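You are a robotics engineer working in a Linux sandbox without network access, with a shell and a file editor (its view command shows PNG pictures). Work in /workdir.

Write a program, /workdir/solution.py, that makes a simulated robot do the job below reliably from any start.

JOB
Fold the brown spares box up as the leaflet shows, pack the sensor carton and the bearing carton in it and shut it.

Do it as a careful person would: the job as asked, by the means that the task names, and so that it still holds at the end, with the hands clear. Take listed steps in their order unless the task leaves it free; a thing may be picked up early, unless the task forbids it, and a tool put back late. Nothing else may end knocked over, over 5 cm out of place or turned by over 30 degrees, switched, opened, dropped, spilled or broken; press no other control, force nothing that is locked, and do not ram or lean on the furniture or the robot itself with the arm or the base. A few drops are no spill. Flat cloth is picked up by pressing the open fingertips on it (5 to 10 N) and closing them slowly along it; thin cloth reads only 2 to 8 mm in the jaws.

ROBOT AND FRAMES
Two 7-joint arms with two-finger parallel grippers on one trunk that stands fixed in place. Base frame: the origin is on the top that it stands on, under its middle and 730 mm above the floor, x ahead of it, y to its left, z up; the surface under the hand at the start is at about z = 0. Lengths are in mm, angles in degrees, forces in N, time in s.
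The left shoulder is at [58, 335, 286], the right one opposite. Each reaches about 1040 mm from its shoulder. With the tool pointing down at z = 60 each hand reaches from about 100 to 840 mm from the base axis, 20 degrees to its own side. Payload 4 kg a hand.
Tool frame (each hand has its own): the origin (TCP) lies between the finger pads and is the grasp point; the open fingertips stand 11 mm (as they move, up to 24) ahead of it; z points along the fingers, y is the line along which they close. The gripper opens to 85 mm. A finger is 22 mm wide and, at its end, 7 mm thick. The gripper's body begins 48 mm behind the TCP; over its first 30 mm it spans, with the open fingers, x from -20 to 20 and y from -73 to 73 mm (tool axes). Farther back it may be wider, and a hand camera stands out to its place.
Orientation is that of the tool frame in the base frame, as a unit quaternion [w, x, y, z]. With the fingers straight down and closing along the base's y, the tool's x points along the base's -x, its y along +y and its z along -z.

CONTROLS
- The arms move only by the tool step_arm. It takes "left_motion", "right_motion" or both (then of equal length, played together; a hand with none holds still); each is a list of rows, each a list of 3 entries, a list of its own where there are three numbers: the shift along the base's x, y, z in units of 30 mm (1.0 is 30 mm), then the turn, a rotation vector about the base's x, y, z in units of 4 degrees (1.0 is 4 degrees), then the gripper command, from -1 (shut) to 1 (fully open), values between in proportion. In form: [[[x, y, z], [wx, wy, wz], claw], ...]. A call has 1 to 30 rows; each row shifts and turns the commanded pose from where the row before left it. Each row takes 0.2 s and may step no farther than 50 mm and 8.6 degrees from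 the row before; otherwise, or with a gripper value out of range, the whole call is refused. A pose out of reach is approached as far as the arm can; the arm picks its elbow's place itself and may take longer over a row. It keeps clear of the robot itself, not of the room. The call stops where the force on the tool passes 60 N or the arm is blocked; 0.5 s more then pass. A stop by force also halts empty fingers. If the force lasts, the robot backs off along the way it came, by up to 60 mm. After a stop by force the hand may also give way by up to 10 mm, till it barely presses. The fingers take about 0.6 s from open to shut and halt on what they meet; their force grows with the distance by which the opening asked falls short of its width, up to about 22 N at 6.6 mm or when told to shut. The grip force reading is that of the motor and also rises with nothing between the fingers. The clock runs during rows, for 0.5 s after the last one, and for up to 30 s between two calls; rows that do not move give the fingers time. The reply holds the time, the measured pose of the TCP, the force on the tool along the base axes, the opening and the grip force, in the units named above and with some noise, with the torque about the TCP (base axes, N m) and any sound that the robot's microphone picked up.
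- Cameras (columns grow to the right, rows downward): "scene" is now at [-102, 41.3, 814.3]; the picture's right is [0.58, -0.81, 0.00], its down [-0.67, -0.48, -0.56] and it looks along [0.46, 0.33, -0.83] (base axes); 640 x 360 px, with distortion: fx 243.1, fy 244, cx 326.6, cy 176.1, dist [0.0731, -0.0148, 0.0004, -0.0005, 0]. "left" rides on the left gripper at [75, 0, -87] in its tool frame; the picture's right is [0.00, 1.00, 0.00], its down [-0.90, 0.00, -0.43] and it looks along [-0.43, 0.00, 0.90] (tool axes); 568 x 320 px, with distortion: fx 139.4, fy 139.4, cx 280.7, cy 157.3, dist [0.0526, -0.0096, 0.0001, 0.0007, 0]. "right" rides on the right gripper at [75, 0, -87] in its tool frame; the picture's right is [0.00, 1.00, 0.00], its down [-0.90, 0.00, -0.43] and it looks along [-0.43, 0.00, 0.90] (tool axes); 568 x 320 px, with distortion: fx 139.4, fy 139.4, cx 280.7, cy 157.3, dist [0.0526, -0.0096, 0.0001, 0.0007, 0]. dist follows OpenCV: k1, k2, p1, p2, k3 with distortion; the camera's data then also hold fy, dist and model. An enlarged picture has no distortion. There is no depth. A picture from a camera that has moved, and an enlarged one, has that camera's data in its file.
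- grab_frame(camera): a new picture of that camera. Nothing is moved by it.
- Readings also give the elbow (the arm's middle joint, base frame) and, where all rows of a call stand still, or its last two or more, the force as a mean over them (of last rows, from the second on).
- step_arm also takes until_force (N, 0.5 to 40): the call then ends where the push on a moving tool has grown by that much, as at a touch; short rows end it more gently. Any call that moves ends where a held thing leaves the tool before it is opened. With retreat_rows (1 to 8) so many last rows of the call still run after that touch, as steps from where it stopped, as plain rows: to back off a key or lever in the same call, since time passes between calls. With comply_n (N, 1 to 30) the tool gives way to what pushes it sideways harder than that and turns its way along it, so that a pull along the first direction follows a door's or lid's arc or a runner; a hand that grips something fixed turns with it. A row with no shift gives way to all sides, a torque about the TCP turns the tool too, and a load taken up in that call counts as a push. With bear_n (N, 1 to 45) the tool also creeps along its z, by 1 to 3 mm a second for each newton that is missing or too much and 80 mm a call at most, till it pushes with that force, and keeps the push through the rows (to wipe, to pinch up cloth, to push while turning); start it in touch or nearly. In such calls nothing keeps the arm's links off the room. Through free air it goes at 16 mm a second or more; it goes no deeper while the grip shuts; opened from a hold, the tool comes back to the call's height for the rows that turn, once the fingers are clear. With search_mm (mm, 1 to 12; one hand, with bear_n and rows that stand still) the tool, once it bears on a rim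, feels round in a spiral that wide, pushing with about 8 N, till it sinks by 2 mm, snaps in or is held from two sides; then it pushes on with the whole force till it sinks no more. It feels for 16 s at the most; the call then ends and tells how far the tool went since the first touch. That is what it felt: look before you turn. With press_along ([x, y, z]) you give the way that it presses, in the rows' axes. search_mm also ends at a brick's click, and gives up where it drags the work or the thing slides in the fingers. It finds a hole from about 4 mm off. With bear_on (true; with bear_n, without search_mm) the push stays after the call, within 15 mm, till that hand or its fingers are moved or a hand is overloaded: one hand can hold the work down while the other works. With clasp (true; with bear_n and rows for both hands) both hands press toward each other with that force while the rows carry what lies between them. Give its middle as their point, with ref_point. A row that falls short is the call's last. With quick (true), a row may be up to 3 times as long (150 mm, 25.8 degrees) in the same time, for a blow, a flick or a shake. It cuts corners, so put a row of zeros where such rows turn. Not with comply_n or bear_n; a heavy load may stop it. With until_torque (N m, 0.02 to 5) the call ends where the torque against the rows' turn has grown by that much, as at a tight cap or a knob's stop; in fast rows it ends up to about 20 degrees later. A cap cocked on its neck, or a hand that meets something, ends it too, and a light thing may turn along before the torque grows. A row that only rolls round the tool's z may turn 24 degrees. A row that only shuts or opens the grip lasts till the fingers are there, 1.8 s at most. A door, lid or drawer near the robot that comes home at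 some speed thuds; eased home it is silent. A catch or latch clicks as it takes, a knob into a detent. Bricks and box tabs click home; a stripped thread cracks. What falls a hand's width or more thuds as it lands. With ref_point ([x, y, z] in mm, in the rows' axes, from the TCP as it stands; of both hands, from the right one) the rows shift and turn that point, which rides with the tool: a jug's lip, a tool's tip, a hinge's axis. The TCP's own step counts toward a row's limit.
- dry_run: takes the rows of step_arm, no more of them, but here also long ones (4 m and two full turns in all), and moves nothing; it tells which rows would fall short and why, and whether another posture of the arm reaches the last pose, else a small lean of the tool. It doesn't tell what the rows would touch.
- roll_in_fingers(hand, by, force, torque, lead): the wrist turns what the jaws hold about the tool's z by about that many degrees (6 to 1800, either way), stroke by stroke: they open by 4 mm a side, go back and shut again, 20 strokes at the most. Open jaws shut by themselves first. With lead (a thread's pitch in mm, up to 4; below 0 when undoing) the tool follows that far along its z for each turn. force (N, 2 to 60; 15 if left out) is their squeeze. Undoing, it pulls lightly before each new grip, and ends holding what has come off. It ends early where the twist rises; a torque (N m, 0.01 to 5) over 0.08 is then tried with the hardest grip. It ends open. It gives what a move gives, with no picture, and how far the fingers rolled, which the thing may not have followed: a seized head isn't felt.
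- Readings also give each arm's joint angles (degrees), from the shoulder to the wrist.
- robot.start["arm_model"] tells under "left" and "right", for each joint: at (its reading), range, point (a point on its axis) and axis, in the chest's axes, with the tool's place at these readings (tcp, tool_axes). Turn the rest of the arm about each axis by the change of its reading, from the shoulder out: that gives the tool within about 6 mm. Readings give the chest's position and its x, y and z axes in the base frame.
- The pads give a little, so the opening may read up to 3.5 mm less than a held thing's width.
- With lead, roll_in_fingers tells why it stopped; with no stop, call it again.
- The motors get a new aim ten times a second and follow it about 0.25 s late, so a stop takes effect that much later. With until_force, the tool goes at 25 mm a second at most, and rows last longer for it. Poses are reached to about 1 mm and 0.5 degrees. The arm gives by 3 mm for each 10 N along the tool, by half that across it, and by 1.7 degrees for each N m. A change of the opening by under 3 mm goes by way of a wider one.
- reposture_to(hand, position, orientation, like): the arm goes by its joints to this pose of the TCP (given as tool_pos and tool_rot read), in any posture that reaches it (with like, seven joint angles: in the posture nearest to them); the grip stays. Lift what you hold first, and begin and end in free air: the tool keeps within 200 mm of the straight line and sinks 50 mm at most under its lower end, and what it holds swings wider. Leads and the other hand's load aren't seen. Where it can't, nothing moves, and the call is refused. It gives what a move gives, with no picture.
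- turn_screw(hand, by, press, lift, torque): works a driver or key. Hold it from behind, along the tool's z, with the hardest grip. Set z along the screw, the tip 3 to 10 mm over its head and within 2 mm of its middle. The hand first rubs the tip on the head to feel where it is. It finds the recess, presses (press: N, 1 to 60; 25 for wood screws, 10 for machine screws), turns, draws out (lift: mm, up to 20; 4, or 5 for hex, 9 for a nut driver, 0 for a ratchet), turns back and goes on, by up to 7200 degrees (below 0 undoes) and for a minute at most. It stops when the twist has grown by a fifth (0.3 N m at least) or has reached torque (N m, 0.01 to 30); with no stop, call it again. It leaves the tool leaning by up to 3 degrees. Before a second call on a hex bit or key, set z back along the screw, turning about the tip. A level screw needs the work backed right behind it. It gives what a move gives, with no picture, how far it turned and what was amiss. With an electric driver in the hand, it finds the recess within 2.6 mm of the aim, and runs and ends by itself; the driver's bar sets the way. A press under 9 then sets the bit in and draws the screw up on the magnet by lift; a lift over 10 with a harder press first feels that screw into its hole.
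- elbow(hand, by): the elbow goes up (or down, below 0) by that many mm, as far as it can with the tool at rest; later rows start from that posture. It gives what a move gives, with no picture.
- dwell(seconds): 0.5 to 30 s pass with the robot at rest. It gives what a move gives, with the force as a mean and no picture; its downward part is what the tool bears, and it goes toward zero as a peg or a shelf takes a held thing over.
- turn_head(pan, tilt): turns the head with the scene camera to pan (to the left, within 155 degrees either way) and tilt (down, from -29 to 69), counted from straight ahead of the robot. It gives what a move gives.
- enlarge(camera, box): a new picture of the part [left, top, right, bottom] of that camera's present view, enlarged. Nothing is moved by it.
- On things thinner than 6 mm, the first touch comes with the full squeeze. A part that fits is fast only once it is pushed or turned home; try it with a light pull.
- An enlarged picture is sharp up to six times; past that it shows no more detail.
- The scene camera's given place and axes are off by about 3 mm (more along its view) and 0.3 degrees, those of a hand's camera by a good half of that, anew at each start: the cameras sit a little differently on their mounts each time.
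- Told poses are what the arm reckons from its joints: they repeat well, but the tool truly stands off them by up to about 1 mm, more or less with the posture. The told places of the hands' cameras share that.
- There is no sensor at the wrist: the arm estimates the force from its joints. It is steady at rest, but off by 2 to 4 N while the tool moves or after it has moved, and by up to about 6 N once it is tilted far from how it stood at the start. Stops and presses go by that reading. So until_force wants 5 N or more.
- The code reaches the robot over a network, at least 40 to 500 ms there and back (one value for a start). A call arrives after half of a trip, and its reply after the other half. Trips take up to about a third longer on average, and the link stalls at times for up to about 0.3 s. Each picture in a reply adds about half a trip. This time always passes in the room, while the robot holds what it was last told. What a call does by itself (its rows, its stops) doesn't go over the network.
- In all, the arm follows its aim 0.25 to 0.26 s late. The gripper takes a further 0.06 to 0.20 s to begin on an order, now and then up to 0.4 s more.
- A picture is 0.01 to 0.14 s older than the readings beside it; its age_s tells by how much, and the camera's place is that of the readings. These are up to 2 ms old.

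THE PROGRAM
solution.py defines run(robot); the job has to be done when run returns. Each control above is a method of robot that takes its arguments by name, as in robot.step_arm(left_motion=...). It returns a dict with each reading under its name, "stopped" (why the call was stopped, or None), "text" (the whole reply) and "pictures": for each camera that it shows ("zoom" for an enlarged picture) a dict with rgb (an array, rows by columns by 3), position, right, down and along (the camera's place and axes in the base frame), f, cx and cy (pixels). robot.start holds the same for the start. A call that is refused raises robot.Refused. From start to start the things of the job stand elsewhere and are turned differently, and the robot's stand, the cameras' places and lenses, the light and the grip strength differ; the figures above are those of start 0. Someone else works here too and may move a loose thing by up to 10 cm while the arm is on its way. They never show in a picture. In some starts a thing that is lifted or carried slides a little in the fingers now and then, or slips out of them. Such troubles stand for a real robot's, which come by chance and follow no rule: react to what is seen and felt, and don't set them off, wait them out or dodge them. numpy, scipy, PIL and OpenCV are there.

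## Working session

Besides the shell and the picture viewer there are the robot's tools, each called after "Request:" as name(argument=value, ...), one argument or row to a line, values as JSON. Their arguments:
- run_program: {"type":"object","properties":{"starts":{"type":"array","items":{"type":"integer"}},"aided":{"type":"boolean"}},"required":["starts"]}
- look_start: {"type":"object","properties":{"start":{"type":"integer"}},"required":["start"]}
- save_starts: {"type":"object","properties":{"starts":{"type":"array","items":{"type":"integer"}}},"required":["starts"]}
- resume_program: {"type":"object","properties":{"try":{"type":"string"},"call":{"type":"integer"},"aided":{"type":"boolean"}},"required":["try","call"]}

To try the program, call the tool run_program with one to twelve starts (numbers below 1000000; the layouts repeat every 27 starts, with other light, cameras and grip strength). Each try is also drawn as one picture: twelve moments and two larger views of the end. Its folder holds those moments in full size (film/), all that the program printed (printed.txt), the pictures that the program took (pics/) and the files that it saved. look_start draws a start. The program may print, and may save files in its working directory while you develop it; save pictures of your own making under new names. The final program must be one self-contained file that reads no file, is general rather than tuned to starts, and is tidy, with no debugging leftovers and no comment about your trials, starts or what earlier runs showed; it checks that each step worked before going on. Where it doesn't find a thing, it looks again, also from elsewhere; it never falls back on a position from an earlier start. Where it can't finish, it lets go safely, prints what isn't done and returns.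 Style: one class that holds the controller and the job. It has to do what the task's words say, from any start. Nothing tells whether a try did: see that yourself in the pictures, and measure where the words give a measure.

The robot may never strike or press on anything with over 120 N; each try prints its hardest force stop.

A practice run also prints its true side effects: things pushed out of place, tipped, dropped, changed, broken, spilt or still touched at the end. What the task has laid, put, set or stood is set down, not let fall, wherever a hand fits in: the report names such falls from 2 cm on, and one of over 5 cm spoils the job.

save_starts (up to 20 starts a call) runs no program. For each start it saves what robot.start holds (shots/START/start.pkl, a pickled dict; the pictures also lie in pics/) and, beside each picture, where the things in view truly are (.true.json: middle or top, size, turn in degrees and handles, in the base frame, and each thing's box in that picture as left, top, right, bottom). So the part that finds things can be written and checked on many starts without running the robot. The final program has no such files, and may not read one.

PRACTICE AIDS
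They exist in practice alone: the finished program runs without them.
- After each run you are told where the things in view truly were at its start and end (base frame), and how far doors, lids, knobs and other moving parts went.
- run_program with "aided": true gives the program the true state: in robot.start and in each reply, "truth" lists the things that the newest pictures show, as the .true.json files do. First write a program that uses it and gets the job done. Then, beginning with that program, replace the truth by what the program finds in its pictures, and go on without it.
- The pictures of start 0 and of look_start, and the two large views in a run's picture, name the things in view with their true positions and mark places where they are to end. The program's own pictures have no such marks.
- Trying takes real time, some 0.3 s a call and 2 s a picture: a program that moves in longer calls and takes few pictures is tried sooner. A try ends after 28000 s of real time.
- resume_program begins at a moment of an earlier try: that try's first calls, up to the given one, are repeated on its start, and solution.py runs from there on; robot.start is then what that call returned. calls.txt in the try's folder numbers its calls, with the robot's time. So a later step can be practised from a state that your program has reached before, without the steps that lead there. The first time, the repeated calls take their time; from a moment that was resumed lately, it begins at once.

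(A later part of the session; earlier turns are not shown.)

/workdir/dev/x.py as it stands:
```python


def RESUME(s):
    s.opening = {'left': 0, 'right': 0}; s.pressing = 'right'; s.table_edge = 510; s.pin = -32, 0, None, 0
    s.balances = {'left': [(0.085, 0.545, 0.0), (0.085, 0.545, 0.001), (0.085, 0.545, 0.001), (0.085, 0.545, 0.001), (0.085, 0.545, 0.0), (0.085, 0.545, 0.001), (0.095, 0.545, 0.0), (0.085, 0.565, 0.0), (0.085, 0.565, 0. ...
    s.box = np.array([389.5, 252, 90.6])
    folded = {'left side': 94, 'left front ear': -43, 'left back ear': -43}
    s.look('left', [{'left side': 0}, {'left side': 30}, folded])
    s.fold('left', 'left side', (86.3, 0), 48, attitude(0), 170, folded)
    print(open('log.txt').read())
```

```bash
cd /workdir && for r in 034_start15 041_start15 042_start15 043_start15 044_start15 045_start15 059_start15; do echo "=== $r"; ls runs/$r; ls runs/$r/pics | grep png | tr '\n' ' ' | cut -c1-600; echo; cat runs/$r/printed.txt | cut -c1-260 | head -30; done
```

```text
=== 034_start15
calls.txt
film
film.png
log.txt
pics
pics.pkl
printed.txt
solution.py
000_left.png 000_right.png 000_scene.png 002_left.png 003_right.png 006_left.png 007_right.png 014_left.png 015_right.png 018_left.png 019_right.png 022_left.png 023_right.png 030_left.png 031_right.png 034_left.png 035_right.png 042_left.png 043_right.png 046_left.png 047_right.png 054_left.png 055_right.png 058_left.png 059_right.png 066_left.png 067_right.png 070_left.png 071_right.png 078_left.png 079_right.png 082_left.png 083_right.png 090_left.png 091_right.png 094_left.png 095_right.png 102_left.png 103_right.png 106_left.png 107_right.png 

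Stopped: the blank does not follow the fingers. Not done: lay the blank straight, fold the sides up, fold the front ears in, roll the front wall in, fold the back ears in, crease the wings and the flap, raise the back wall, pack the sensor carton, pack the bea
END 155.6  @[375.6 370.4  92.2] t0
=== 041_start15
pics
000_left.png 000_right.png 000_scene.png 

=== 042_start15
calls.txt
film
film.png
log.txt
pics
pics.pkl
printed.txt
solution.py
000_left.png 000_right.png 000_scene.png 003_left.png 004_right.png 005_zoom.png 006_right.png 007_zoom.png 014_left.png 015_right.png 016_zoom.png 017_right.png 018_zoom.png 024_left.png 025_right.png 026_zoom.png 028_right.png 029_zoom.png 

 @[ 353.1  336.4 -157.1] t0 [315.0, -52.0, 13.0] [[492.0, -227.0, 8.0], [484.0, 114.0, 16.0], [181.0, 146.0, 7.0], [219.0, -180.0, 14.0]] [452.0, 100.0, 4.0]
 @[ 341.6  362.8 -157.4] t0 [315.0, -45.0, 13.0] [[492.0, -226.0, 9.0], [491.0, 125.0, 7.0], [178.0, 153.0, 7.0], [219.0, -178.0, 15.0]] [440.0, 127.0, 4.0]
 @[ 330.4  389.  -156.8] t0 [316.0, -27.0, 11.0] [[518.0, 150.0, 5.0], [173.0, 170.0, 7.0], [215.0, -172.0, 4.0], [509.0, -201.0, 9.0]] [431.0, 154.0, 4.0]
END 27.8  @[ 330.4  389.  -156.8] t0
=== 043_start15
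calls.txt
film
film.png
log.txt
pics
pics.pkl
printed.txt
solution.py
000_left.png 000_right.png 000_scene.png 003_left.png 004_right.png 005_zoom.png 006_right.png 007_zoom.png 015_left.png 016_right.png 017_zoom.png 018_right.png 019_zoom.png 027_left.png 028_right.png 029_zoom.png 030_right.png 031_zoom.png 039_left.png 040_right.png 041_zoom.png 042_right.png 043_zoom.png 046_left.png 047_right.png 048_zoom.png 055_left.png 056_right.png 057_zoom.png 065_left.png 066_right.png 067_zoom.png 075_left.png 076_right.png 077_zoom.png 085_left.png 086_right.png 087_zoom.png 095_left.png 096_right.png 097_zoom.png 105_left.png 106_right.png 107_zoom.png 115_left.pn

 @[ 353.1  336.4 -157.1] t0 [315.0, -52.0, 13.0] [[492.0, -227.0, 8.0], [484.0, 114.0, 16.0], [181.0, 146.0, 7.0], [219.0, -180.0, 14.0]] [452.0, 100.0, 4.0]
 @[ 345.4  368.6 -158.4] t0 [317.0, -42.0, 13.0] [[498.0, 131.0, 4.0], [179.0, 153.0, 7.0], [219.0, -177.0, 15.0], [499.0, -220.0, 9.0]] [439.0, 131.0, 4.0]
 @[ 344.   375.8 -158.8] t0 [318.0, -40.0, 12.0] [[504.0, -213.0, 9.0], [502.0, 136.0, 2.0], [179.0, 153.0, 7.0], [219.0, -177.0, 15.0]] [437.0, 137.0, 4.0]
 @[ 336.   413.6 -159.9] t0 [321.0, -15.0, 10.0] [[526.0, -170.0, -20.0], [522.0, 182.0, -5.0], [169.0, 171.0, 7.0], [219.0, -167.0, 2.0]] [424.0, 174.0, 5.0]
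Traceback (most recent call last):
  File "solution.py", line 1243, in run
    (globals().get('RESUME') or Dev.run)(job)
    ~~~~~~~~~~~~~~~~~~~~~~~~~~~~~~~~~~~~^^^^^
  File "solution.py", line 1260, in RESUME
    s.lay_blank(); shot()
    ~~~~~~~~~~~^^
  File "solution.py", line 726, in lay_blank
    raise RuntimeError('the blank does not follow the fingers')
RuntimeError: the blank does not follow the fingers

END 286.0  @[ 284.   593.6 -155. ] t1
=== 044_start15
calls.txt
film
film.png
log.txt
pics
pics.pkl
printed.txt
solution.py
000_left.png 000_right.png 000_scene.png 003_left.png 004_right.png 005_zoom.png 009_right.png 010_zoom.png 015_right.png 016_zoom.png 018_right.png 019_zoom.png 022_right.png 023_zoom.png 025_right.png 026_zoom.png 028_right.png 029_zoom.png 

before F [1.5, -1.2, -0.2] w 49.6 FLA=4 LW=3 @[ 353.2  336.4 -157.1] t0 [316.0, -50.0, 13.0] [453.0, 101.0, 5.0]
(0, 0, 25) F [1.9, 0.0, -0.4] w 3.1  @[ 355.2  335.8 -157.6] t0 [320.0, -42.0, 14.0] [453.0, 99.0, 6.0]
(0, -20, 15) F [0.2, 6.0, -2.3] w 3.1 LID=3 FLA=2 @[ 367.   330.4 -162. ] t0 [320.0, -44.0, 15.0] [446.0, 87.0, 10.0]
(0, -20, 0) F [-0.1, 1.0, 0.2] w 2.7 LID=4 @[ 376.   311.  -164.8] t0 [319.0, -47.0, 15.0] [443.0, 64.0, 11.0]
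(0, -20, 0) F [-0.8, 5.5, -0.3] w 2.7 LID=4 @[ 378.4  302.4 -165.6] t0 [319.0, -48.0, 15.0] [442.0, 55.0, 12.0]
(0, -20, 0) F [-0.3, 0.9, 0.5] w 2.7 LID=5 @[ 383.8  276.  -166.6] t0 [320.0, -55.0, 15.0] [443.0, 28.0, 14.0]
END 39.2 LID=5 @[ 383.8  276.  -166.6] t0
=== 045_start15
calls.txt
film
film.png
log.txt
pics
pics.pkl
printed.txt
solution.py
016_right.png 017_zoom.png 020_right.png 021_zoom.png 026_right.png 027_zoom.png 032_right.png 033_zoom.png 

before F [0.1, -0.2, 7.5] [-4.2, 3.0, 33.5] w 3.1 FLA=3 LW=2 @[ 355.8  335.6 -157.8] t0 [320.0, -42.0, 13.0] [453.0, 99.0, 4.0]
(0, 0, 20) F [1.4, 0.6, -0.7] [-4.5, 3.0, 36.2] w 3.1 FLA=4 LW=2 @[ 355.8  335.6 -157.8] t0 [320.0, -42.0, 13.0] [453.0, 99.0, 4.0]
(0, -15, 10) F [0.2, 5.2, -1.8] [-4.1, 2.8, 36.3] w 3.1 FLA=6 LW=2 @[ 355.8  335.4 -157.8] t0 [320.0, -43.0, 14.0] [453.0, 99.0, 5.0]
(0, -15, 0) F [0.3, 9.7, -1.8] [-3.4, 1.2, 35.6] w 3.1 FLA=3 LW=2 @[ 356.   334.6 -157.9] t0 [319.0, -44.0, 13.0] [453.0, 98.0, 4.0]
(0, -15, 0) F [-0.7, 17.3, -3.0] [-0.8, -2.8, 37.2] w 3.7 LID=2 @[ 358.4  332.8 -158.5] t0 [319.0, -44.0, 13.0] [452.0, 95.0, 5.0]
(0, -15, 0) F [-0.6, 23.4, -3.7] [1.1, -12.5, 36.3] w 2.4 LID=2 FLA=-2 @[ 361.8  328.2 -159.8] t0 [319.0, -45.0, 13.0] [450.0, 88.0, 6.0]
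(0, -15, 0) F [-1.6, 29.2, -5.4] [1.9, -18.4, 35.5] w 2.7 LID=3 FLA=-2 @[ 368.2  321.4 -162.3] t0 [318.0, -47.0, 13.0] [446.0, 78.0, 7.0]
(0, -15, 0) F [-1.1, 28.1, -5.7] [1.4, -18.3, 32.5] w 2.7 LID=3 FLA=-4 @[ 373.   308.  -163.3] t0 [318.0, -49.0, 14.0] [445.0, 63.0, 8.0]
(0, -15, 0) F [-1.5, 17.7, -2.8] [1.3, -12.2, 33.0] w 2.4 LID=3 FLA=-2 @[ 378.8  288.  -164.4] t0 [320.0, -55.0, 14.0] [448.0, 42.0, 8.0]
END 43.4 LID=3 FLA=-2 @[ 378.8  288.  -164.4] t0
=== 059_start15
pics
000_left.png 000_right.png 000_scene.png 
cat: runs/041_start15/printed.txt: No such file or directory
cat: runs/059_start15/printed.txt: No such file or directory
```

```bash
cd /workdir && cat dev/parts/a_geometry.py; cat dev/hooks.py; cat dev/build.sh; cat dev/sub.py
```

```text
"""Folds the flat spares box, packs the two cartons in it and shuts the lid.

Box frame: the origin is the middle of the base, U runs across the box and V
from its front towards the lid. The box is worked on with its front pointing
away from the robot, so that +U is the left hand's side. Lengths are in mm,
angles in degrees, forces in N. A hinge angle is 0 where the card lies flat.
"""
import re
from contextlib import suppress
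from types import SimpleNamespace

import cv2
import numpy as np
from scipy.optimize import least_squares
from scipy.spatial.transform import Rotation

U, V, UP = np.eye(3)
HANDS = ('left', 'right')
OTHER = {'left': 'right', 'right': 'left'}
SIGN = {'left': 1, 'right': -1}

# The robot.
SHOULDER = {'left': np.array([60., 330., 285.]), 'right': np.array([60., -330., 285.])}
WRIST_TO_TIP = 334
WRIST_NEAREST, WRIST_FARTHEST = 252, 720    # from the arm's own column and shoulder
COLUMN_CLEARANCE = 135                      # of the right wrist from the left column
CLEAR_OF_MAST = 45                          # least x of the right wrist
FREE_SPOT = np.array([440., 450., 260.])    # where the left arm has room to change its posture
USUAL_POSTURE = [-18, 25, 0, 80, 0, 75, 18]  # its joint angles there
CAMERA = (75, 0, -87)                       # in the tool frame
OPEN = 85
FINGER_HALF_WIDTH = 11
BENCH = (120, 440, 50, 470)                 # x and y limits of what both hands reach
DRAG_GAIN = (1.12, 1.12, 1.8)               # the fingers' x, y and turn for each unit of the blank's
MAP, MAP_STEP = (80, 640, -100, 800), 4     # limits and grain of the map of the table

# The cartons: length, width, height, rim colour and place along V in the box.
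CARTONS = {'sensor carton': (72, 44, 19, 'blue', -23),
           'bearing carton': (50, 40, 20, 'yellow', 28)}

# The blank. Panel: parent, point on the hinge, way to the free edge, corners.
CARD = 3.0
WALL_TOP = 50.5
PANELS = {
    'base': (None, (0, 0), V, [(-86.3, -66.5), (86.3, -66.5), (86.3, 66.5), (-86.3, 66.5)]),
    'front wall': ('base', (0, -66.5), -V, [(-87, -66.5), (87, -66.5), (87, -114.5), (-87, -114.5)]),
    'wall top': ('front wall', (0, -114.5), -V, [(-82.5, -114.5), (82.5, -114.5), (82.5, -121), (-82.5, -121)]),
    'inner wall': ('wall top', (0, -121), -V, [(-82.5, -121), (82.5, -121), (82, -165.5), (-82, -165.5)]),
    'back wall': ('base', (0, 66.5), V, [(-87, 66.5), (87, 66.5), (87, 113.5), (-87, 113.5)]),
    'lid': ('back wall', (0, 113.5), V, [(-82.5, 113.5), (82.5, 113.5), (82.5, 237.5), (-82.5, 237.5)]),
    'flap': ('lid', (0, 238), V, [(-77.5, 237.5), (77.5, 237.5), (65.5, 276), (-65.5, 276)]),
}
FRONT_ROLLED = {'front wall': 89.5, 'wall top': 86, 'inner wall': 94}
FRONT_SPRUNG = {'front wall': 45, 'wall top': 55, 'inner wall': 45}
FRONT_EAR = np.array([(89.5, -63), (131.5, -63), (131.5, -103), (122, -123), (89.5, -123)])
BACK_EAR = np.array([(89.5, 63), (131.5, 63), (131.5, 98), (122, 117.5), (89.5, 117.5)])
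TAB = np.array([(32, -165.5), (65, -165.5), (65, -168.5), (32, -168.5)])
WING = np.array([(82, 119.5), (90, 122), (99, 128), (110, 142), (121, 163), (121, 215), (82, 231)])
for _hand, _k in SIGN.items():
    PANELS[f'{_hand} side'] = ('base', (86.3 * _k, 0), U * _k,
                               np.array([(86.3, -63), (133.5, -63), (133.5, 63), (86.3, 63)]) * (_k, 1))
    PANELS[f'{_hand} front ear'] = (f'{_hand} side', (0, -63), -V, FRONT_EAR * (_k, 1))
    PANELS[f'{_hand} back ear'] = (f'{_hand} side', (0, 63), V, BACK_EAR * (_k, 1))
    PANELS[f'{_hand} tab'] = ('inner wall', (0, -165.5), -V, TAB * (_k, 1))
    PANELS[f'{_hand} wing'] = ('lid', (82 * _k, 0), U * _k, WING * (_k, 1))

# The way of the fingertip that rolls the front wall: V, height, the hand's lean and its opening.
FRONT_ROLL = [(-152, 5, 33, 50), (-140, 22, 33, 50), (-117, 45, 36, 50), (-92, 64, 42, 50), (-68, 74, 48, 50),
              (-47, 73, 54, 46), (-35, 60, 43, 46), (-32, 44, 25, 40), (-34.5, 34, 17, 36), (-39.5, 27, 12, 30),
              (-45, 22, 7, 24), (-39, 12, 0, 29), (-43, 11, 0, 25), (-55, 11, 0, 10)]


# ------------------------------------------------------------------ geometry

def sin(angle):
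    return np.sin(np.radians(angle))


def cos(angle):
    return np.cos(np.radians(angle))


def wrap(angle):
    return (angle + 180) % 360 - 180


def azimuth(vector):
    return np.degrees(np.arctan2(vector[1], vector[0]))


def turn(axis, angle):
    """The rotation about a unit axis."""
    return Rotation.from_rotvec(np.multiply(axis, angle), degrees=True).as_matrix()


def place(pose, points):
    """Points of a thing at (x, y, yaw) in the base frame. Several poses give a table of points."""
    x, y, yaw = np.asarray(pose, float).T[..., None] if np.ndim(pose) > 1 else pose
    u, v, z = np.asarray(points, float).T
    across = x + u * cos(yaw) - v * sin(yaw)
    return np.stack([across, y + u * sin(yaw) + v * cos(yaw), z + 0 * across], -1)


def unplace(pose, points):
    return (points - np.array([pose[0], pose[1], 0])) @ turn(UP, pose[2])


def attitude(camera, lean=(0, 0)):
    """A downward tool with its camera at that azimuth and its wrist leaning that way."""
    return turn(np.cross(UP, [lean[0], lean[1], 0]), 1) @ turn(UP, camera) @ np.diag([1., -1., -1.])


def camera_and_lean(axes):
    """The inverse of attitude()."""
    back = -axes[:, 2]
    level = np.hypot(back[0], back[1])
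    lean = back[:2] / max(level, 1e-9) * np.degrees(np.arctan2(level, back[2]))
    return azimuth(turn(np.cross(UP, [*lean, 0]), -1) @ axes[:, 0]), lean


def finger_length(opening):
    """How far the fingertips stand ahead of the TCP."""
    return np.sqrt(57.5 ** 2 - (opening / 2 - 5.5) ** 2) - 33.3


SHUT_TIPS = [0, 0, finger_length(0)]
OPEN_TIPS = [-FINGER_HALF_WIDTH, 0, finger_length(OPEN)]    # their edge that is away from the camera


def touching(point, axes, contact=None, opening=None):
    """The goal (TCP, axes, opening) that brings a contact point of the tool, by default its tip, to a point."""
    contact = [0, 0, finger_length(opening or 0)] if contact is None else contact
    return np.asarray(point, float) - axes @ contact, axes, opening


def reachable_lean(hand, tip, lean=(0, 0)):
    """That lean, changed as far as it takes to keep the wrist within the arm's range."""
    wrist = tip[:2] + WRIST_TO_TIP * np.radians(lean) - SHOULDER[hand][:2]
    radius = np.linalg.norm(wrist)
    missing = np.clip(radius, WRIST_NEAREST + 8, WRIST_FARTHEST - 20) - radius
    return lean + np.degrees(missing / WRIST_TO_TIP) * wrist / radius


def pressing_on(hand, point):
    """The goal at which the shut fingers press on a point of a thing hard enough to slide it."""
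    axes = attitude(0, reachable_lean(hand, point, [0, 12 * SIGN[hand]]))
    corner = FINGER_HALF_WIDTH * abs(axes[2, 0]) + 6 * abs(axes[2, 1])
    return touching(point + UP * (corner - 5), axes, opening=0)


def toe(axes, facing):
    """The lowest corner of that broad face of the shut fingers which looks against facing."""
    return [-FINGER_HALF_WIDTH * np.sign(axes[:, 0] @ facing),
            -6 * np.clip(20 * axes[2, 1], -1, 1), finger_length(0)]


def on_lid(u, wall, lid, along, off=CARD / 2):
    """A point on the outside of the lid, that far along it from its hinge."""
    slope = wall + lid
    return np.array([u, 66.5 + 47 * cos(wall) + along * cos(slope) + off * sin(slope),
                     CARD / 2 + 47 * sin(wall) + along * sin(slope) - off * cos(slope)])


def slabs(angles):
    """The corners of every panel in the box frame, as [face, corner, xyz]."""
    frames, result = {None: (np.eye(3), np.zeros(3))}, []
    for name, (parent, hinge, outward, corners) in PANELS.items():
        axes, origin = frames[parent]
        hinge = np.array([*hinge, CARD / 2])
        bend = turn(np.cross(outward, UP), angles.get(name, 0))
        axes, origin = frames[name] = axes @ bend, origin + axes @ (hinge - bend @ hinge)
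        result.append(np.array([[(u, v, z) for u, v in corners] for z in (0, CARD)]) @ axes.T + origin)
    return result


def footprint(angles, margin):
    """Points on the table that ring the box at a margin."""
    plan = np.zeros((800, 800), np.uint8)
    for slab in slabs(angles):
        cv2.fillConvexPoly(plan, cv2.convexHull((slab.reshape(-1, 3)[:, :2] + 400).astype(np.int32)), 1)
    near = cv2.distanceTransform(1 - plan, cv2.DIST_L2, 3) <= margin
    ring = cv2.findContours(near.astype(np.uint8), cv2.RETR_EXTERNAL, cv2.CHAIN_APPROX_NONE)[0][0]
    return np.pad(ring[::14, 0] - 400., ((0, 0), (0, 1)))


def table_grid(x0, x1, y0, y1, step):
    """Points on the table, as [x, y, xyz]."""
    x, y = np.meshgrid(np.arange(x0, x1 + step / 2, step), np.arange(y0, y1 + step / 2, step), indexing='ij')
    return np.stack([x, y, np.zeros_like(x)], -1).astype(float)


def map_cells(points):
    """The column and row of points in the map of the table."""
    return (points[..., 1::-1] - [MAP[2], MAP[0]]) / MAP_STEP


def carton_corners(name, pose):
    length, width, *_ = CARTONS[name]
    return place(pose, np.array([(1, 1, 0), (1, -1, 0), (-1, -1, 0), (-1, 1, 0)]) * (length / 2, width / 2, 0))


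# ---------------------------------------------------------------- development only
import pickle, traceback
np.set_printoptions(precision=1, suppress=True, linewidth=200)
RESCUE = False
TRUE = {n: 'brown spares box ' + n.replace('left', 'R_').replace('right', 'left').replace('R_', 'right').replace('wing', 'lid wing').replace('flap', 'lid flap') for n in PANELS if n != 'base' and 'tab' not in n}
ABBR = lambda n: ''.join(w[0] for w in n.split()).upper() if ' ' in n else n[:3].upper()


class Dev(BoxPacker):
    def __init__(self, robot):
        self.T = {}; self.file = open('log.txt', 'w', buffering=1); self.pics = []; self.n = 0; self.records = []; self.depth = 0
        super().__init__(robot); self.note(robot.start)

    def note(self, reply):
        for t in reply.get('truth') or []:
            old = self.T.get(t['name']); self.T[t['name']] = t
            if old and t['name'] in ('brown spares box', *CARTONS) and np.linalg.norm(np.subtract(t['centre'], old['centre'])) > 12 and not self.carrying:
                self.log('   moved', t['name'], old['centre'], t['centre'], [f.name for f in traceback.extract_stack() if f.name in vars(BoxPacker)][1:3])

    def log(self, *a):
        print(f"{self.n:4d} {self.reading['time_s']:4.0f}s", *a, file=self.file)

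    def call(self, control, **kw):
        r = super().call(control, **kw); self.n += 1; self.note(r)
        extra = [l[:170] for l in r['text'].split('\n') if not l.startswith(('left_', 'right_', 'chest', 'head pan', 'time_s', 'left joints', 'right joints', 'stops so'))]
        if extra and control in ('step_arm', 'elbow'): self.log('   >>', extra)
        if control == 'reposture_to': self.log('   REPOSTURE', self.records[-2]['left_joint angles'], r['left_joint angles'], extra)
        if 'left_elbow' in r: self.records.append(dict(n=self.n, box=None if self.box is None else np.array(self.box), text=extra, state=' '.join(f'{self.T[TRUE[k]]["now"]:.0f}' for k in FRONT_ROLLED if TRUE[k] in self.T), true=self.truepose(), stack=[f.name for f in traceback.extract_stack() if f.name in vars(BoxPacker)],
                                                     **{k: r[k] for k in r if k.startswith(('left_', 'right_'))}))
        if control in ('grab_frame', 'enlarge'):
            self.pics.append(dict(n=self.n, control=control, camera=kw['camera'], picture={k: (cv2.imencode('.png', v)[1] if k == 'rgb' else v) for k, v in list(r['pictures'].values())[0].items()},
                                  box=None if self.box is None else np.array(self.box), angles=dict(self.angles), true=self.truepose(), trueangles=self.trueangles(), offset=self.camera_offset[kw['camera']].copy(),
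                                  cartons={c: self.T.get(c) for c in CARTONS}, stack=[f.name for f in traceback.extract_stack() if f.name in vars(BoxPacker)]))
        return r

    def truepose(self):
        b = self.T.get('brown spares box')
        if not b: return None
        P, Q = [(0, 0)], [b['centre'][:2]]
        for n, p in (('left side', (86.3, 0)), ('right side', (-86.3, 0)), ('front wall', (0, -66.5)), ('back wall', (0, 66.5))):
            if TRUE[n] in self.T: P.append(p); Q.append(self.T[TRUE[n]]['pivot'][:2])
        P, Q = np.pad(np.array(P, float), ((0, 0), (0, 1))), np.array(Q); x0 = np.array([*b['centre'][:2], b['yaw']])
        ok = np.linalg.norm(place(x0, P)[:, :2] - Q, axis=1) < 2.2
        return least_squares(lambda x: np.r_[(place(x, P[ok])[:, :2] - Q[ok]).ravel(), x[2] - b['yaw']], x0).x

    def trueangles(self): return {n: self.T[t]['now'] for n, t in TRUE.items() if t in self.T}

    def err(self, pose):
        t = self.truepose()
        return np.array([*unplace(t, np.array([*pose[:2], 0]))[:2], wrap(pose[2] - t[2])]) if t is not None else np.zeros(3)

    def state(self):
        t = self.truepose()
        return '' if t is None else ' '.join(f'{ABBR(n)}={a:.0f}' for n, a in self.trueangles().items() if abs(a) > 1.5) + f" @{t} t{self.T['brown spares box']['tilt']}"

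    def fit(self, views, guesses=({},)):
        before = dict(self.angles); r = super().fit(views, guesses); self.pics[-1]['guesses'] = guesses
        chosen = {ABBR(n): a for n, a in self.angles.items() if a != before[n]}
        self.log('   fit', self.pics[-1]['camera'], 'FAILED' if not r else f'err {self.err(r.pose)} share {r.share:.2f}', chosen or '', '|', self.state())
        if RESCUE and self.T:
            true = self.trueangles(); keys = set().union(*guesses)
            best = min(({**before, **g} for g in guesses), key=lambda a: sum(abs(a[k] - true.get(k, a[k])) for k in keys))
            if not r and np.linalg.norm(self.err(self.box)) > 15: return r
            if not r or best != self.angles or np.linalg.norm(self.err(r.pose)) > 4.5:
                self.log('   RESCUE', {ABBR(k): best[k] for k in keys}); t = self.truepose(); t[2] = self.box[2] + wrap(t[2] - self.box[2])
                self.box, self.angles = t, best
                return SimpleNamespace(pose=t, angles={**best, **true})
        return r

    def survey(self):
        super().survey(); self.log('   table edge', self.table_edge, 'cartons err', [(self.cartons[c][:2] - self.T[c]['centre'][:2]) if c in self.cartons and c in self.T else c in self.cartons for c in CARTONS],
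            'shirt', [q[:2] for q in self.T.get('orange t-shirt', {'corners': []})['corners']])

    def locate(self, name):
        try: pose = super().locate(name)
        except RuntimeError:
            if not (RESCUE and self.T): raise
            self.log('   RESCUE carton'); t = self.T[name]; return np.array([*t['centre'][:2], t['yaw']])
        t = self.T.get(name)
        if t: self.log('   carton', name, 'err', pose[:2] - t['centre'][:2], f"{(pose[2] - t['yaw'] + 90) % 180 - 90:.1f}", 'true', t['centre'], t['tilt'], 'in box', unplace(self.truepose(), np.array(t['centre'])))
        return pose


def _wrap(name):
    method = getattr(Dev, name)
    def wrapped(self, *a, **k):
        short = [x if isinstance(x, (str, int)) else '.' for x in a]
        r = method(self, *a, **k)
        self.log(name, *short, '->', r, ' '.join(f"{h[0]}:F{np.array(self.reading[h + '_force'])} w{self.width(h)}" for h in HANDS), '|', self.state())
        return r
    setattr(Dev, name, wrapped)


for _n in 'best_place is_shut draw_out drag calibrate hold pinch slide_to bite sweep fold fold_ear square_side roll_front lock_front lift_lid raise_back_wall pick put lower_lid tuck_flap shut'.split(): _wrap(_n)


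def run(robot):
    job = Dev(robot)
    try:
        (globals().get('RESUME') or Dev.run)(job)
    except Exception:
        print(traceback.format_exc()[-900:]); job.log(traceback.format_exc())
    finally:
        job.log('offsets', job.camera_offset); print('END', job.reading['time_s'], job.state())
        pickle.dump(job.pics, open('pics.pkl', 'wb')); pickle.dump(job.records, open('arms.pkl', 'wb'))
#!/bin/bash
cd /workdir; cat dev/parts/a_geometry.py dev/parts/b_vision.py dev/parts/c_job.py > dev/job.py
if [ "$1" = final ]; then cp dev/job.py solution.py; else cat dev/job.py dev/hooks.py $1 > solution.py; fi
python3 -c "import ast;ast.parse(open('solution.py').read())"
def sub(path,*pairs):
    path='/workdir/dev/parts/'+path
    s=open(path).read()
    for a,b in pairs:
        assert s.count(a)==1,(s.count(a),a)
        s=s.replace(a,b)
    open(path,'w').write(s)
```

```bash
cd /workdir && python3 - <<'E'
import cv2,numpy as np
fs=['runs/042_start15/pics/007_zoom.png','runs/042_start15/pics/029_zoom.png','runs/043_start15/pics/043_zoom.png','runs/044_start15/pics/010_zoom.png','runs/045_start15/pics/021_zoom.png','runs/045_start15/pics/027_zoom.png']
ims=[cv2.imread(f) for f in fs]
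print([i.shape for i in ims])
ims=[cv2.resize(i,(520,520)) for i in ims]
cv2.imwrite('/tmp/m.png',np.vstack([np.hstack(ims[:3]),np.hstack(ims[3:])]))
E
```

```text
[(319, 568, 3), (319, 568, 3), (319, 568, 3), (319, 568, 3), (319, 568, 3), (319, 568, 3)]
```

View /tmp/m.png

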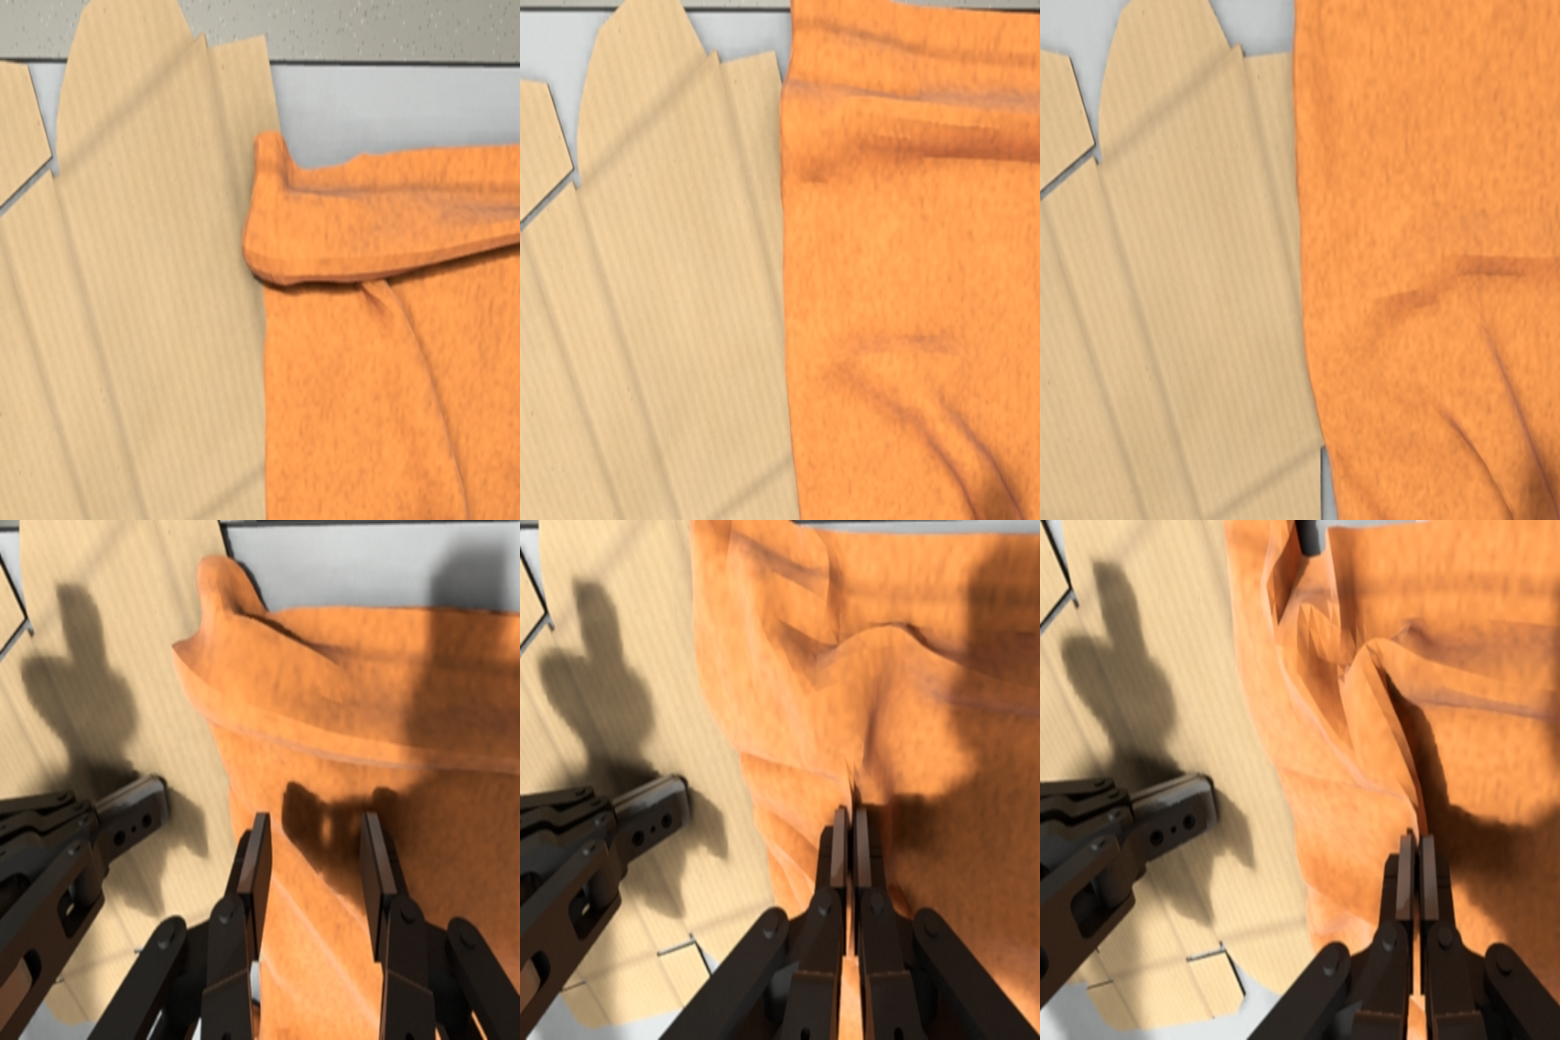

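```bash
cd /workdir && for d in runs/04[6-9]_* runs/05[0-7]_*; do if [ -f $d/log.txt ] && grep -q "is_shut.*True" $d/log.txt; then echo "$(basename $d) $(grep 'is_shut' $d/log.txt | tail -1 | sed 's/.*| //' | sed 's/@.*//')"; fi; done; echo; sed -n 140,165p runs/065_start126/calls.txt | cut -c1-200; grep -n -i "stop\|force" runs/065_start126/calls.txt | cut -c1-200 | head
```

```text
048_start37 FW=89 WT=90 IW=90 BW=87 LID=93 FLA=87 LS=90 LBE=89 LW=101 RS=89 RBE=89 RW=96 
049_start43 FW=89 WT=88 IW=91 BW=87 LID=93 FLA=87 LS=90 LFE=90 LBE=89 LW=101 RS=89 RFE=90 RBE=89 RW=96 
049_start44 FW=89 WT=87 IW=92 BW=88 LID=93 FLA=86 LS=90 LFE=90 LBE=89 LW=101 RS=89 RFE=90 RBE=89 RW=97 
049_start47 FW=89 WT=88 IW=91 BW=87 LID=93 FLA=86 LS=91 LFE=90 LBE=89 LW=101 RS=89 RFE=90 RBE=89 RW=97 
049_start48 FW=89 WT=90 IW=89 BW=87 LID=94 FLA=86 LS=90 LFE=90 LBE=89 LW=101 RS=89 RFE=90 RBE=89 RW=97 
049_start49 FW=89 WT=88 IW=92 BW=87 LID=93 FLA=86 LS=90 LFE=90 LBE=89 LW=101 RS=90 RFE=90 RBE=89 RW=94 
049_start50 FW=89 WT=91 IW=88 BW=87 LID=92 FLA=88 LS=90 LFE=90 LBE=89 LW=101 RS=90 RFE=90 RBE=89 RW=94 
049_start51 FW=89 WT=89 IW=90 BW=87 LID=94 FLA=86 LS=90 LFE=90 LBE=89 LW=101 RS=89 RFE=90 RBE=89 RW=97 
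049_start52 FW=89 WT=89 IW=90 BW=87 LID=93 FLA=86 LS=91 LFE=90 LBE=89 LW=101 RS=89 RFE=90 RBE=89 RW=94 
049_start53 FW=89 WT=91 IW=88 BW=87 LID=93 FLA=87 LS=90 LFE=90 LBE=89 LW=101 RS=89 RFE=90 RBE=89 RW=96 
049_start57 FW=89 WT=89 IW=90 BW=88 LID=94 FLA=86 LS=90 LFE=90 LBE=89 LW=101 RS=90 RFE=90 RBE=89 RW=96 
051_start50 FW=89 WT=91 IW=88 BW=87 LID=92 FLA=87 LS=90 LBE=89 LW=101 RS=90 RBE=89 RW=97 
052_start61 FW=89 WT=90 IW=89 BW=87 LID=93 FLA=86 LS=90 LFE=90 LBE=89 LW=101 RS=89 RFE=90 RBE=89 RW=97 
052_start63 FW=89 WT=91 IW=88 BW=87 LID=94 FLA=86 LS=90 LFE=90 LBE=89 LW=101 RS=90 RFE=90 RBE=89 RW=95 
052_start70 FW=89 WT=89 IW=90 BW=87 LID=93 FLA=86 LS=90 LFE=90 LBE=89 LW=101 RS=89 RFE=90 RBE=89 RW=96 
052_start75 FW=89 WT=89 IW=90 BW=87 LID=93 FLA=87 LS=90 LFE=90 LBE=89 LW=101 RS=89 RFE=90 RBE=89 RW=96 
052_start76 FW=89 WT=86 IW=93 BW=87 LID=93 FLA=86 LS=91 LFE=90 LBE=89 LW=101 RS=89 RFE=90 RBE=89 RW=94 
052_start77 FW=89 WT=91 IW=88 BW=87 LID=93 FLA=86 LS=90 LFE=90 LBE=89 LW=101 RS=89 RFE=90 RBE=89 RW=96 
052_start80 FW=89 WT=90 IW=89 BW=87 LID=93 FLA=87 LS=90 LFE=90 LBE=89 LW=101 RS=89 RFE=90 RBE=89 RW=97 

140 307.1 s step_arm
141 308.2 s step_arm
142 308.7 s grab_frame
143 312.1 s step_arm
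144 314.3 s step_arm
145 316.1 s step_arm
146 317.6 s step_arm
147 319.5 s step_arm
148 321.8 s step_arm
149 323.6 s step_arm
150 325.2 s step_arm
151 326.9 s step_arm
152 329.1 s step_arm
153 330.8 s step_arm
154 332.1 s step_arm
155 333.5 s step_arm
156 335.0 s step_arm
157 336.7 s step_arm
158 338.3 s step_arm
159 340.6 s step_arm
160 341.8 s step_arm
161 343.4 s step_arm
162 345.9 s step_arm
163 347.4 s step_arm
164 349.1 s step_arm
165 351.6 s step_arm
```

```bash
cd /workdir && cat dev/mkresume.py dev/balances.py; grep -n "wing" runs/052_start7[0-8]/log.txt | cut -c1-230 | head -20; ls runs | tail -60 | tr '\n' ' '
```

```text
"""mkresume.py RUN CALL 'body' -> dev/x.py with the program's state at that call"""
import sys,pickle,re,numpy as np
run,call,body=sys.argv[1],int(sys.argv[2]),sys.argv[3]
P=[p for p in pickle.load(open(f'/workdir/runs/{run}/pics.pkl','rb')) if p['n']>call] or pickle.load(open(f'/workdir/runs/{run}/pics.pkl','rb'))[-1:]
off={h:next((p['offset'].round(2).tolist() for p in P if p['camera']==h),[0,0,0]) for h in ('left','right')}
edge=re.search(r'table edge ([\d.]+)',open(f'/workdir/runs/{run}/log.txt').read())[1]
open('/workdir/dev/x.py','w').write(f'''

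def RESUME(s):
    s.n = {call}; s.box = np.array({P[0]['box'].round(2).tolist()}); s.angles = { {k:float(v) for k,v in P[0]['angles'].items()} }; s.table_edge = {edge}
    s.camera_offset = {{h: np.array(o, float) for h, o in {off}.items()}}; s.room = np.full((141, 226), 100, np.float32)
'''+''.join('    '+l+'\n' for l in body.strip().split('\n')))
__name__='x'
exec(open('dev/edgeprof.py').read())
def balances(run,last=10**6):
    B={'left':[],'right':[]}
    for f in sorted(glob.glob(f'runs/{run}/pics/*.png')):
        n,cam=f.split('/')[-1][:-4].split('_')
        if cam in B and 0<int(n)<=last: make_view(pic(f),np.zeros(3),B[cam])
    return {h:[tuple(round(float(x),3) for x in b) for b in B[h]] for h in B}
runs/052_start70/log.txt:72: 191  331s fold left left wing . 40 . 177 . -> None l:F[ 0.   0.2 -0.1] w0.0 r:F[ -3.5 -11.   28.2] w0.0 | FW=89 WT=90 IW=89 LS=90 LFE=90 LBE=86 LW=101 RS=90 RFE=90 RBE=81 @[403.2 259.4  92.1] t0
runs/052_start70/log.txt:79: 212  371s fold right right wing . 40 . 177 . -> None l:F[-0.2  0.3 27.9] w0.0 r:F[-0.3 -0.1 -1.7] w0.0 | FW=89 WT=90 IW=89 LS=90 LFE=90 LBE=86 LW=101 RS=90 RFE=90 RBE=81 RW=101 @[402.8 259.6  91.7] t0
runs/052_start75/log.txt:66: 194  398s fold left left wing . 40 . 177 . -> None l:F[ 1.7 -0.9 -1.1] w0.0 r:F[ -2.7 -10.1  28.1] w0.0 | FW=89 WT=91 IW=88 LS=90 LFE=90 LBE=87 LW=102 RS=90 RFE=90 RBE=82 @[402.6 265.   91.8] t0
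runs/052_start75/log.txt:73: 215  444s fold right right wing . 40 . 177 . -> None l:F[-0.1  2.5 27.8] w0.0 r:F[0.8 4.  0.4] w0.0 | FW=89 WT=91 IW=88 LS=90 LFE=90 LBE=87 LW=102 RS=90 RFE=90 RBE=82 RW=102 @[402.6 265.   91.7] t0
runs/052_start76/log.txt:67: 188  342s fold left left wing . 40 . 177 . -> None l:F[-1.8 -1.   0.3] w0.0 r:F[-1.  -9.8 28.4] w0.0 | FW=89 WT=87 IW=92 LS=91 LFE=90 LBE=87 LW=102 RS=90 RFE=90 RBE=83 @[403.2 249.   92.4] t0
runs/052_start76/log.txt:74: 209  384s fold right right wing . 40 . 177 . -> None l:F[-2.3  0.9 27.3] w0.0 r:F[ 0.   0.7 -0.7] w0.0 | FW=89 WT=87 IW=92 LS=91 LFE=90 LBE=87 LW=102 RS=90 RFE=90 RBE=83 RW=101 @[402.8 248.8  92.4] t0
runs/052_start77/log.txt:77: 220  412s fold left left wing . 40 . 177 . -> None l:F[-1.3  0.3 -0.5] w0.0 r:F[-2.1 -6.4 27.1] w0.0 | FW=89 WT=92 IW=87 LS=90 LFE=90 LBE=86 LW=102 RS=90 RFE=90 RBE=82 @[403.4 267.7  92.3] t0
runs/052_start77/log.txt:84: 241  455s fold right right wing . 40 . 177 . -> None l:F[-1.7  1.  28.9] w0.0 r:F[0.2 2.4 0. ] w0.0 | FW=89 WT=92 IW=87 LS=90 LFE=90 LBE=86 LW=102 RS=90 RFE=90 RBE=82 RW=102 @[403.  267.8  92.2] t0
049_start52 049_start53 049_start57 050_start50 051_start50 052_start61 052_start63 052_start69 052_start70 052_start71 052_start75 052_start76 052_start77 052_start78 052_start80 053_start71 054_start71 055_start71 056_start77 057_start78 058_start100 058_start101 058_start102 058_start103 058_start104 058_start105 058_start106 058_start107 058_start108 058_start109 059_start15 060_start110 060_start111 060_start112 060_start113 060_start114 060_start115 060_start116 060_start117 060_start118 060_start119 060_start120 060_start133 061_start116 062_start116 063_start116 064_start116 065_start121 065_start122 065_start124 065_start125 065_start126 065_start127 065_start128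 065_start129 065_start130 065_start131 065_start132 065_start143 066_start123 
```

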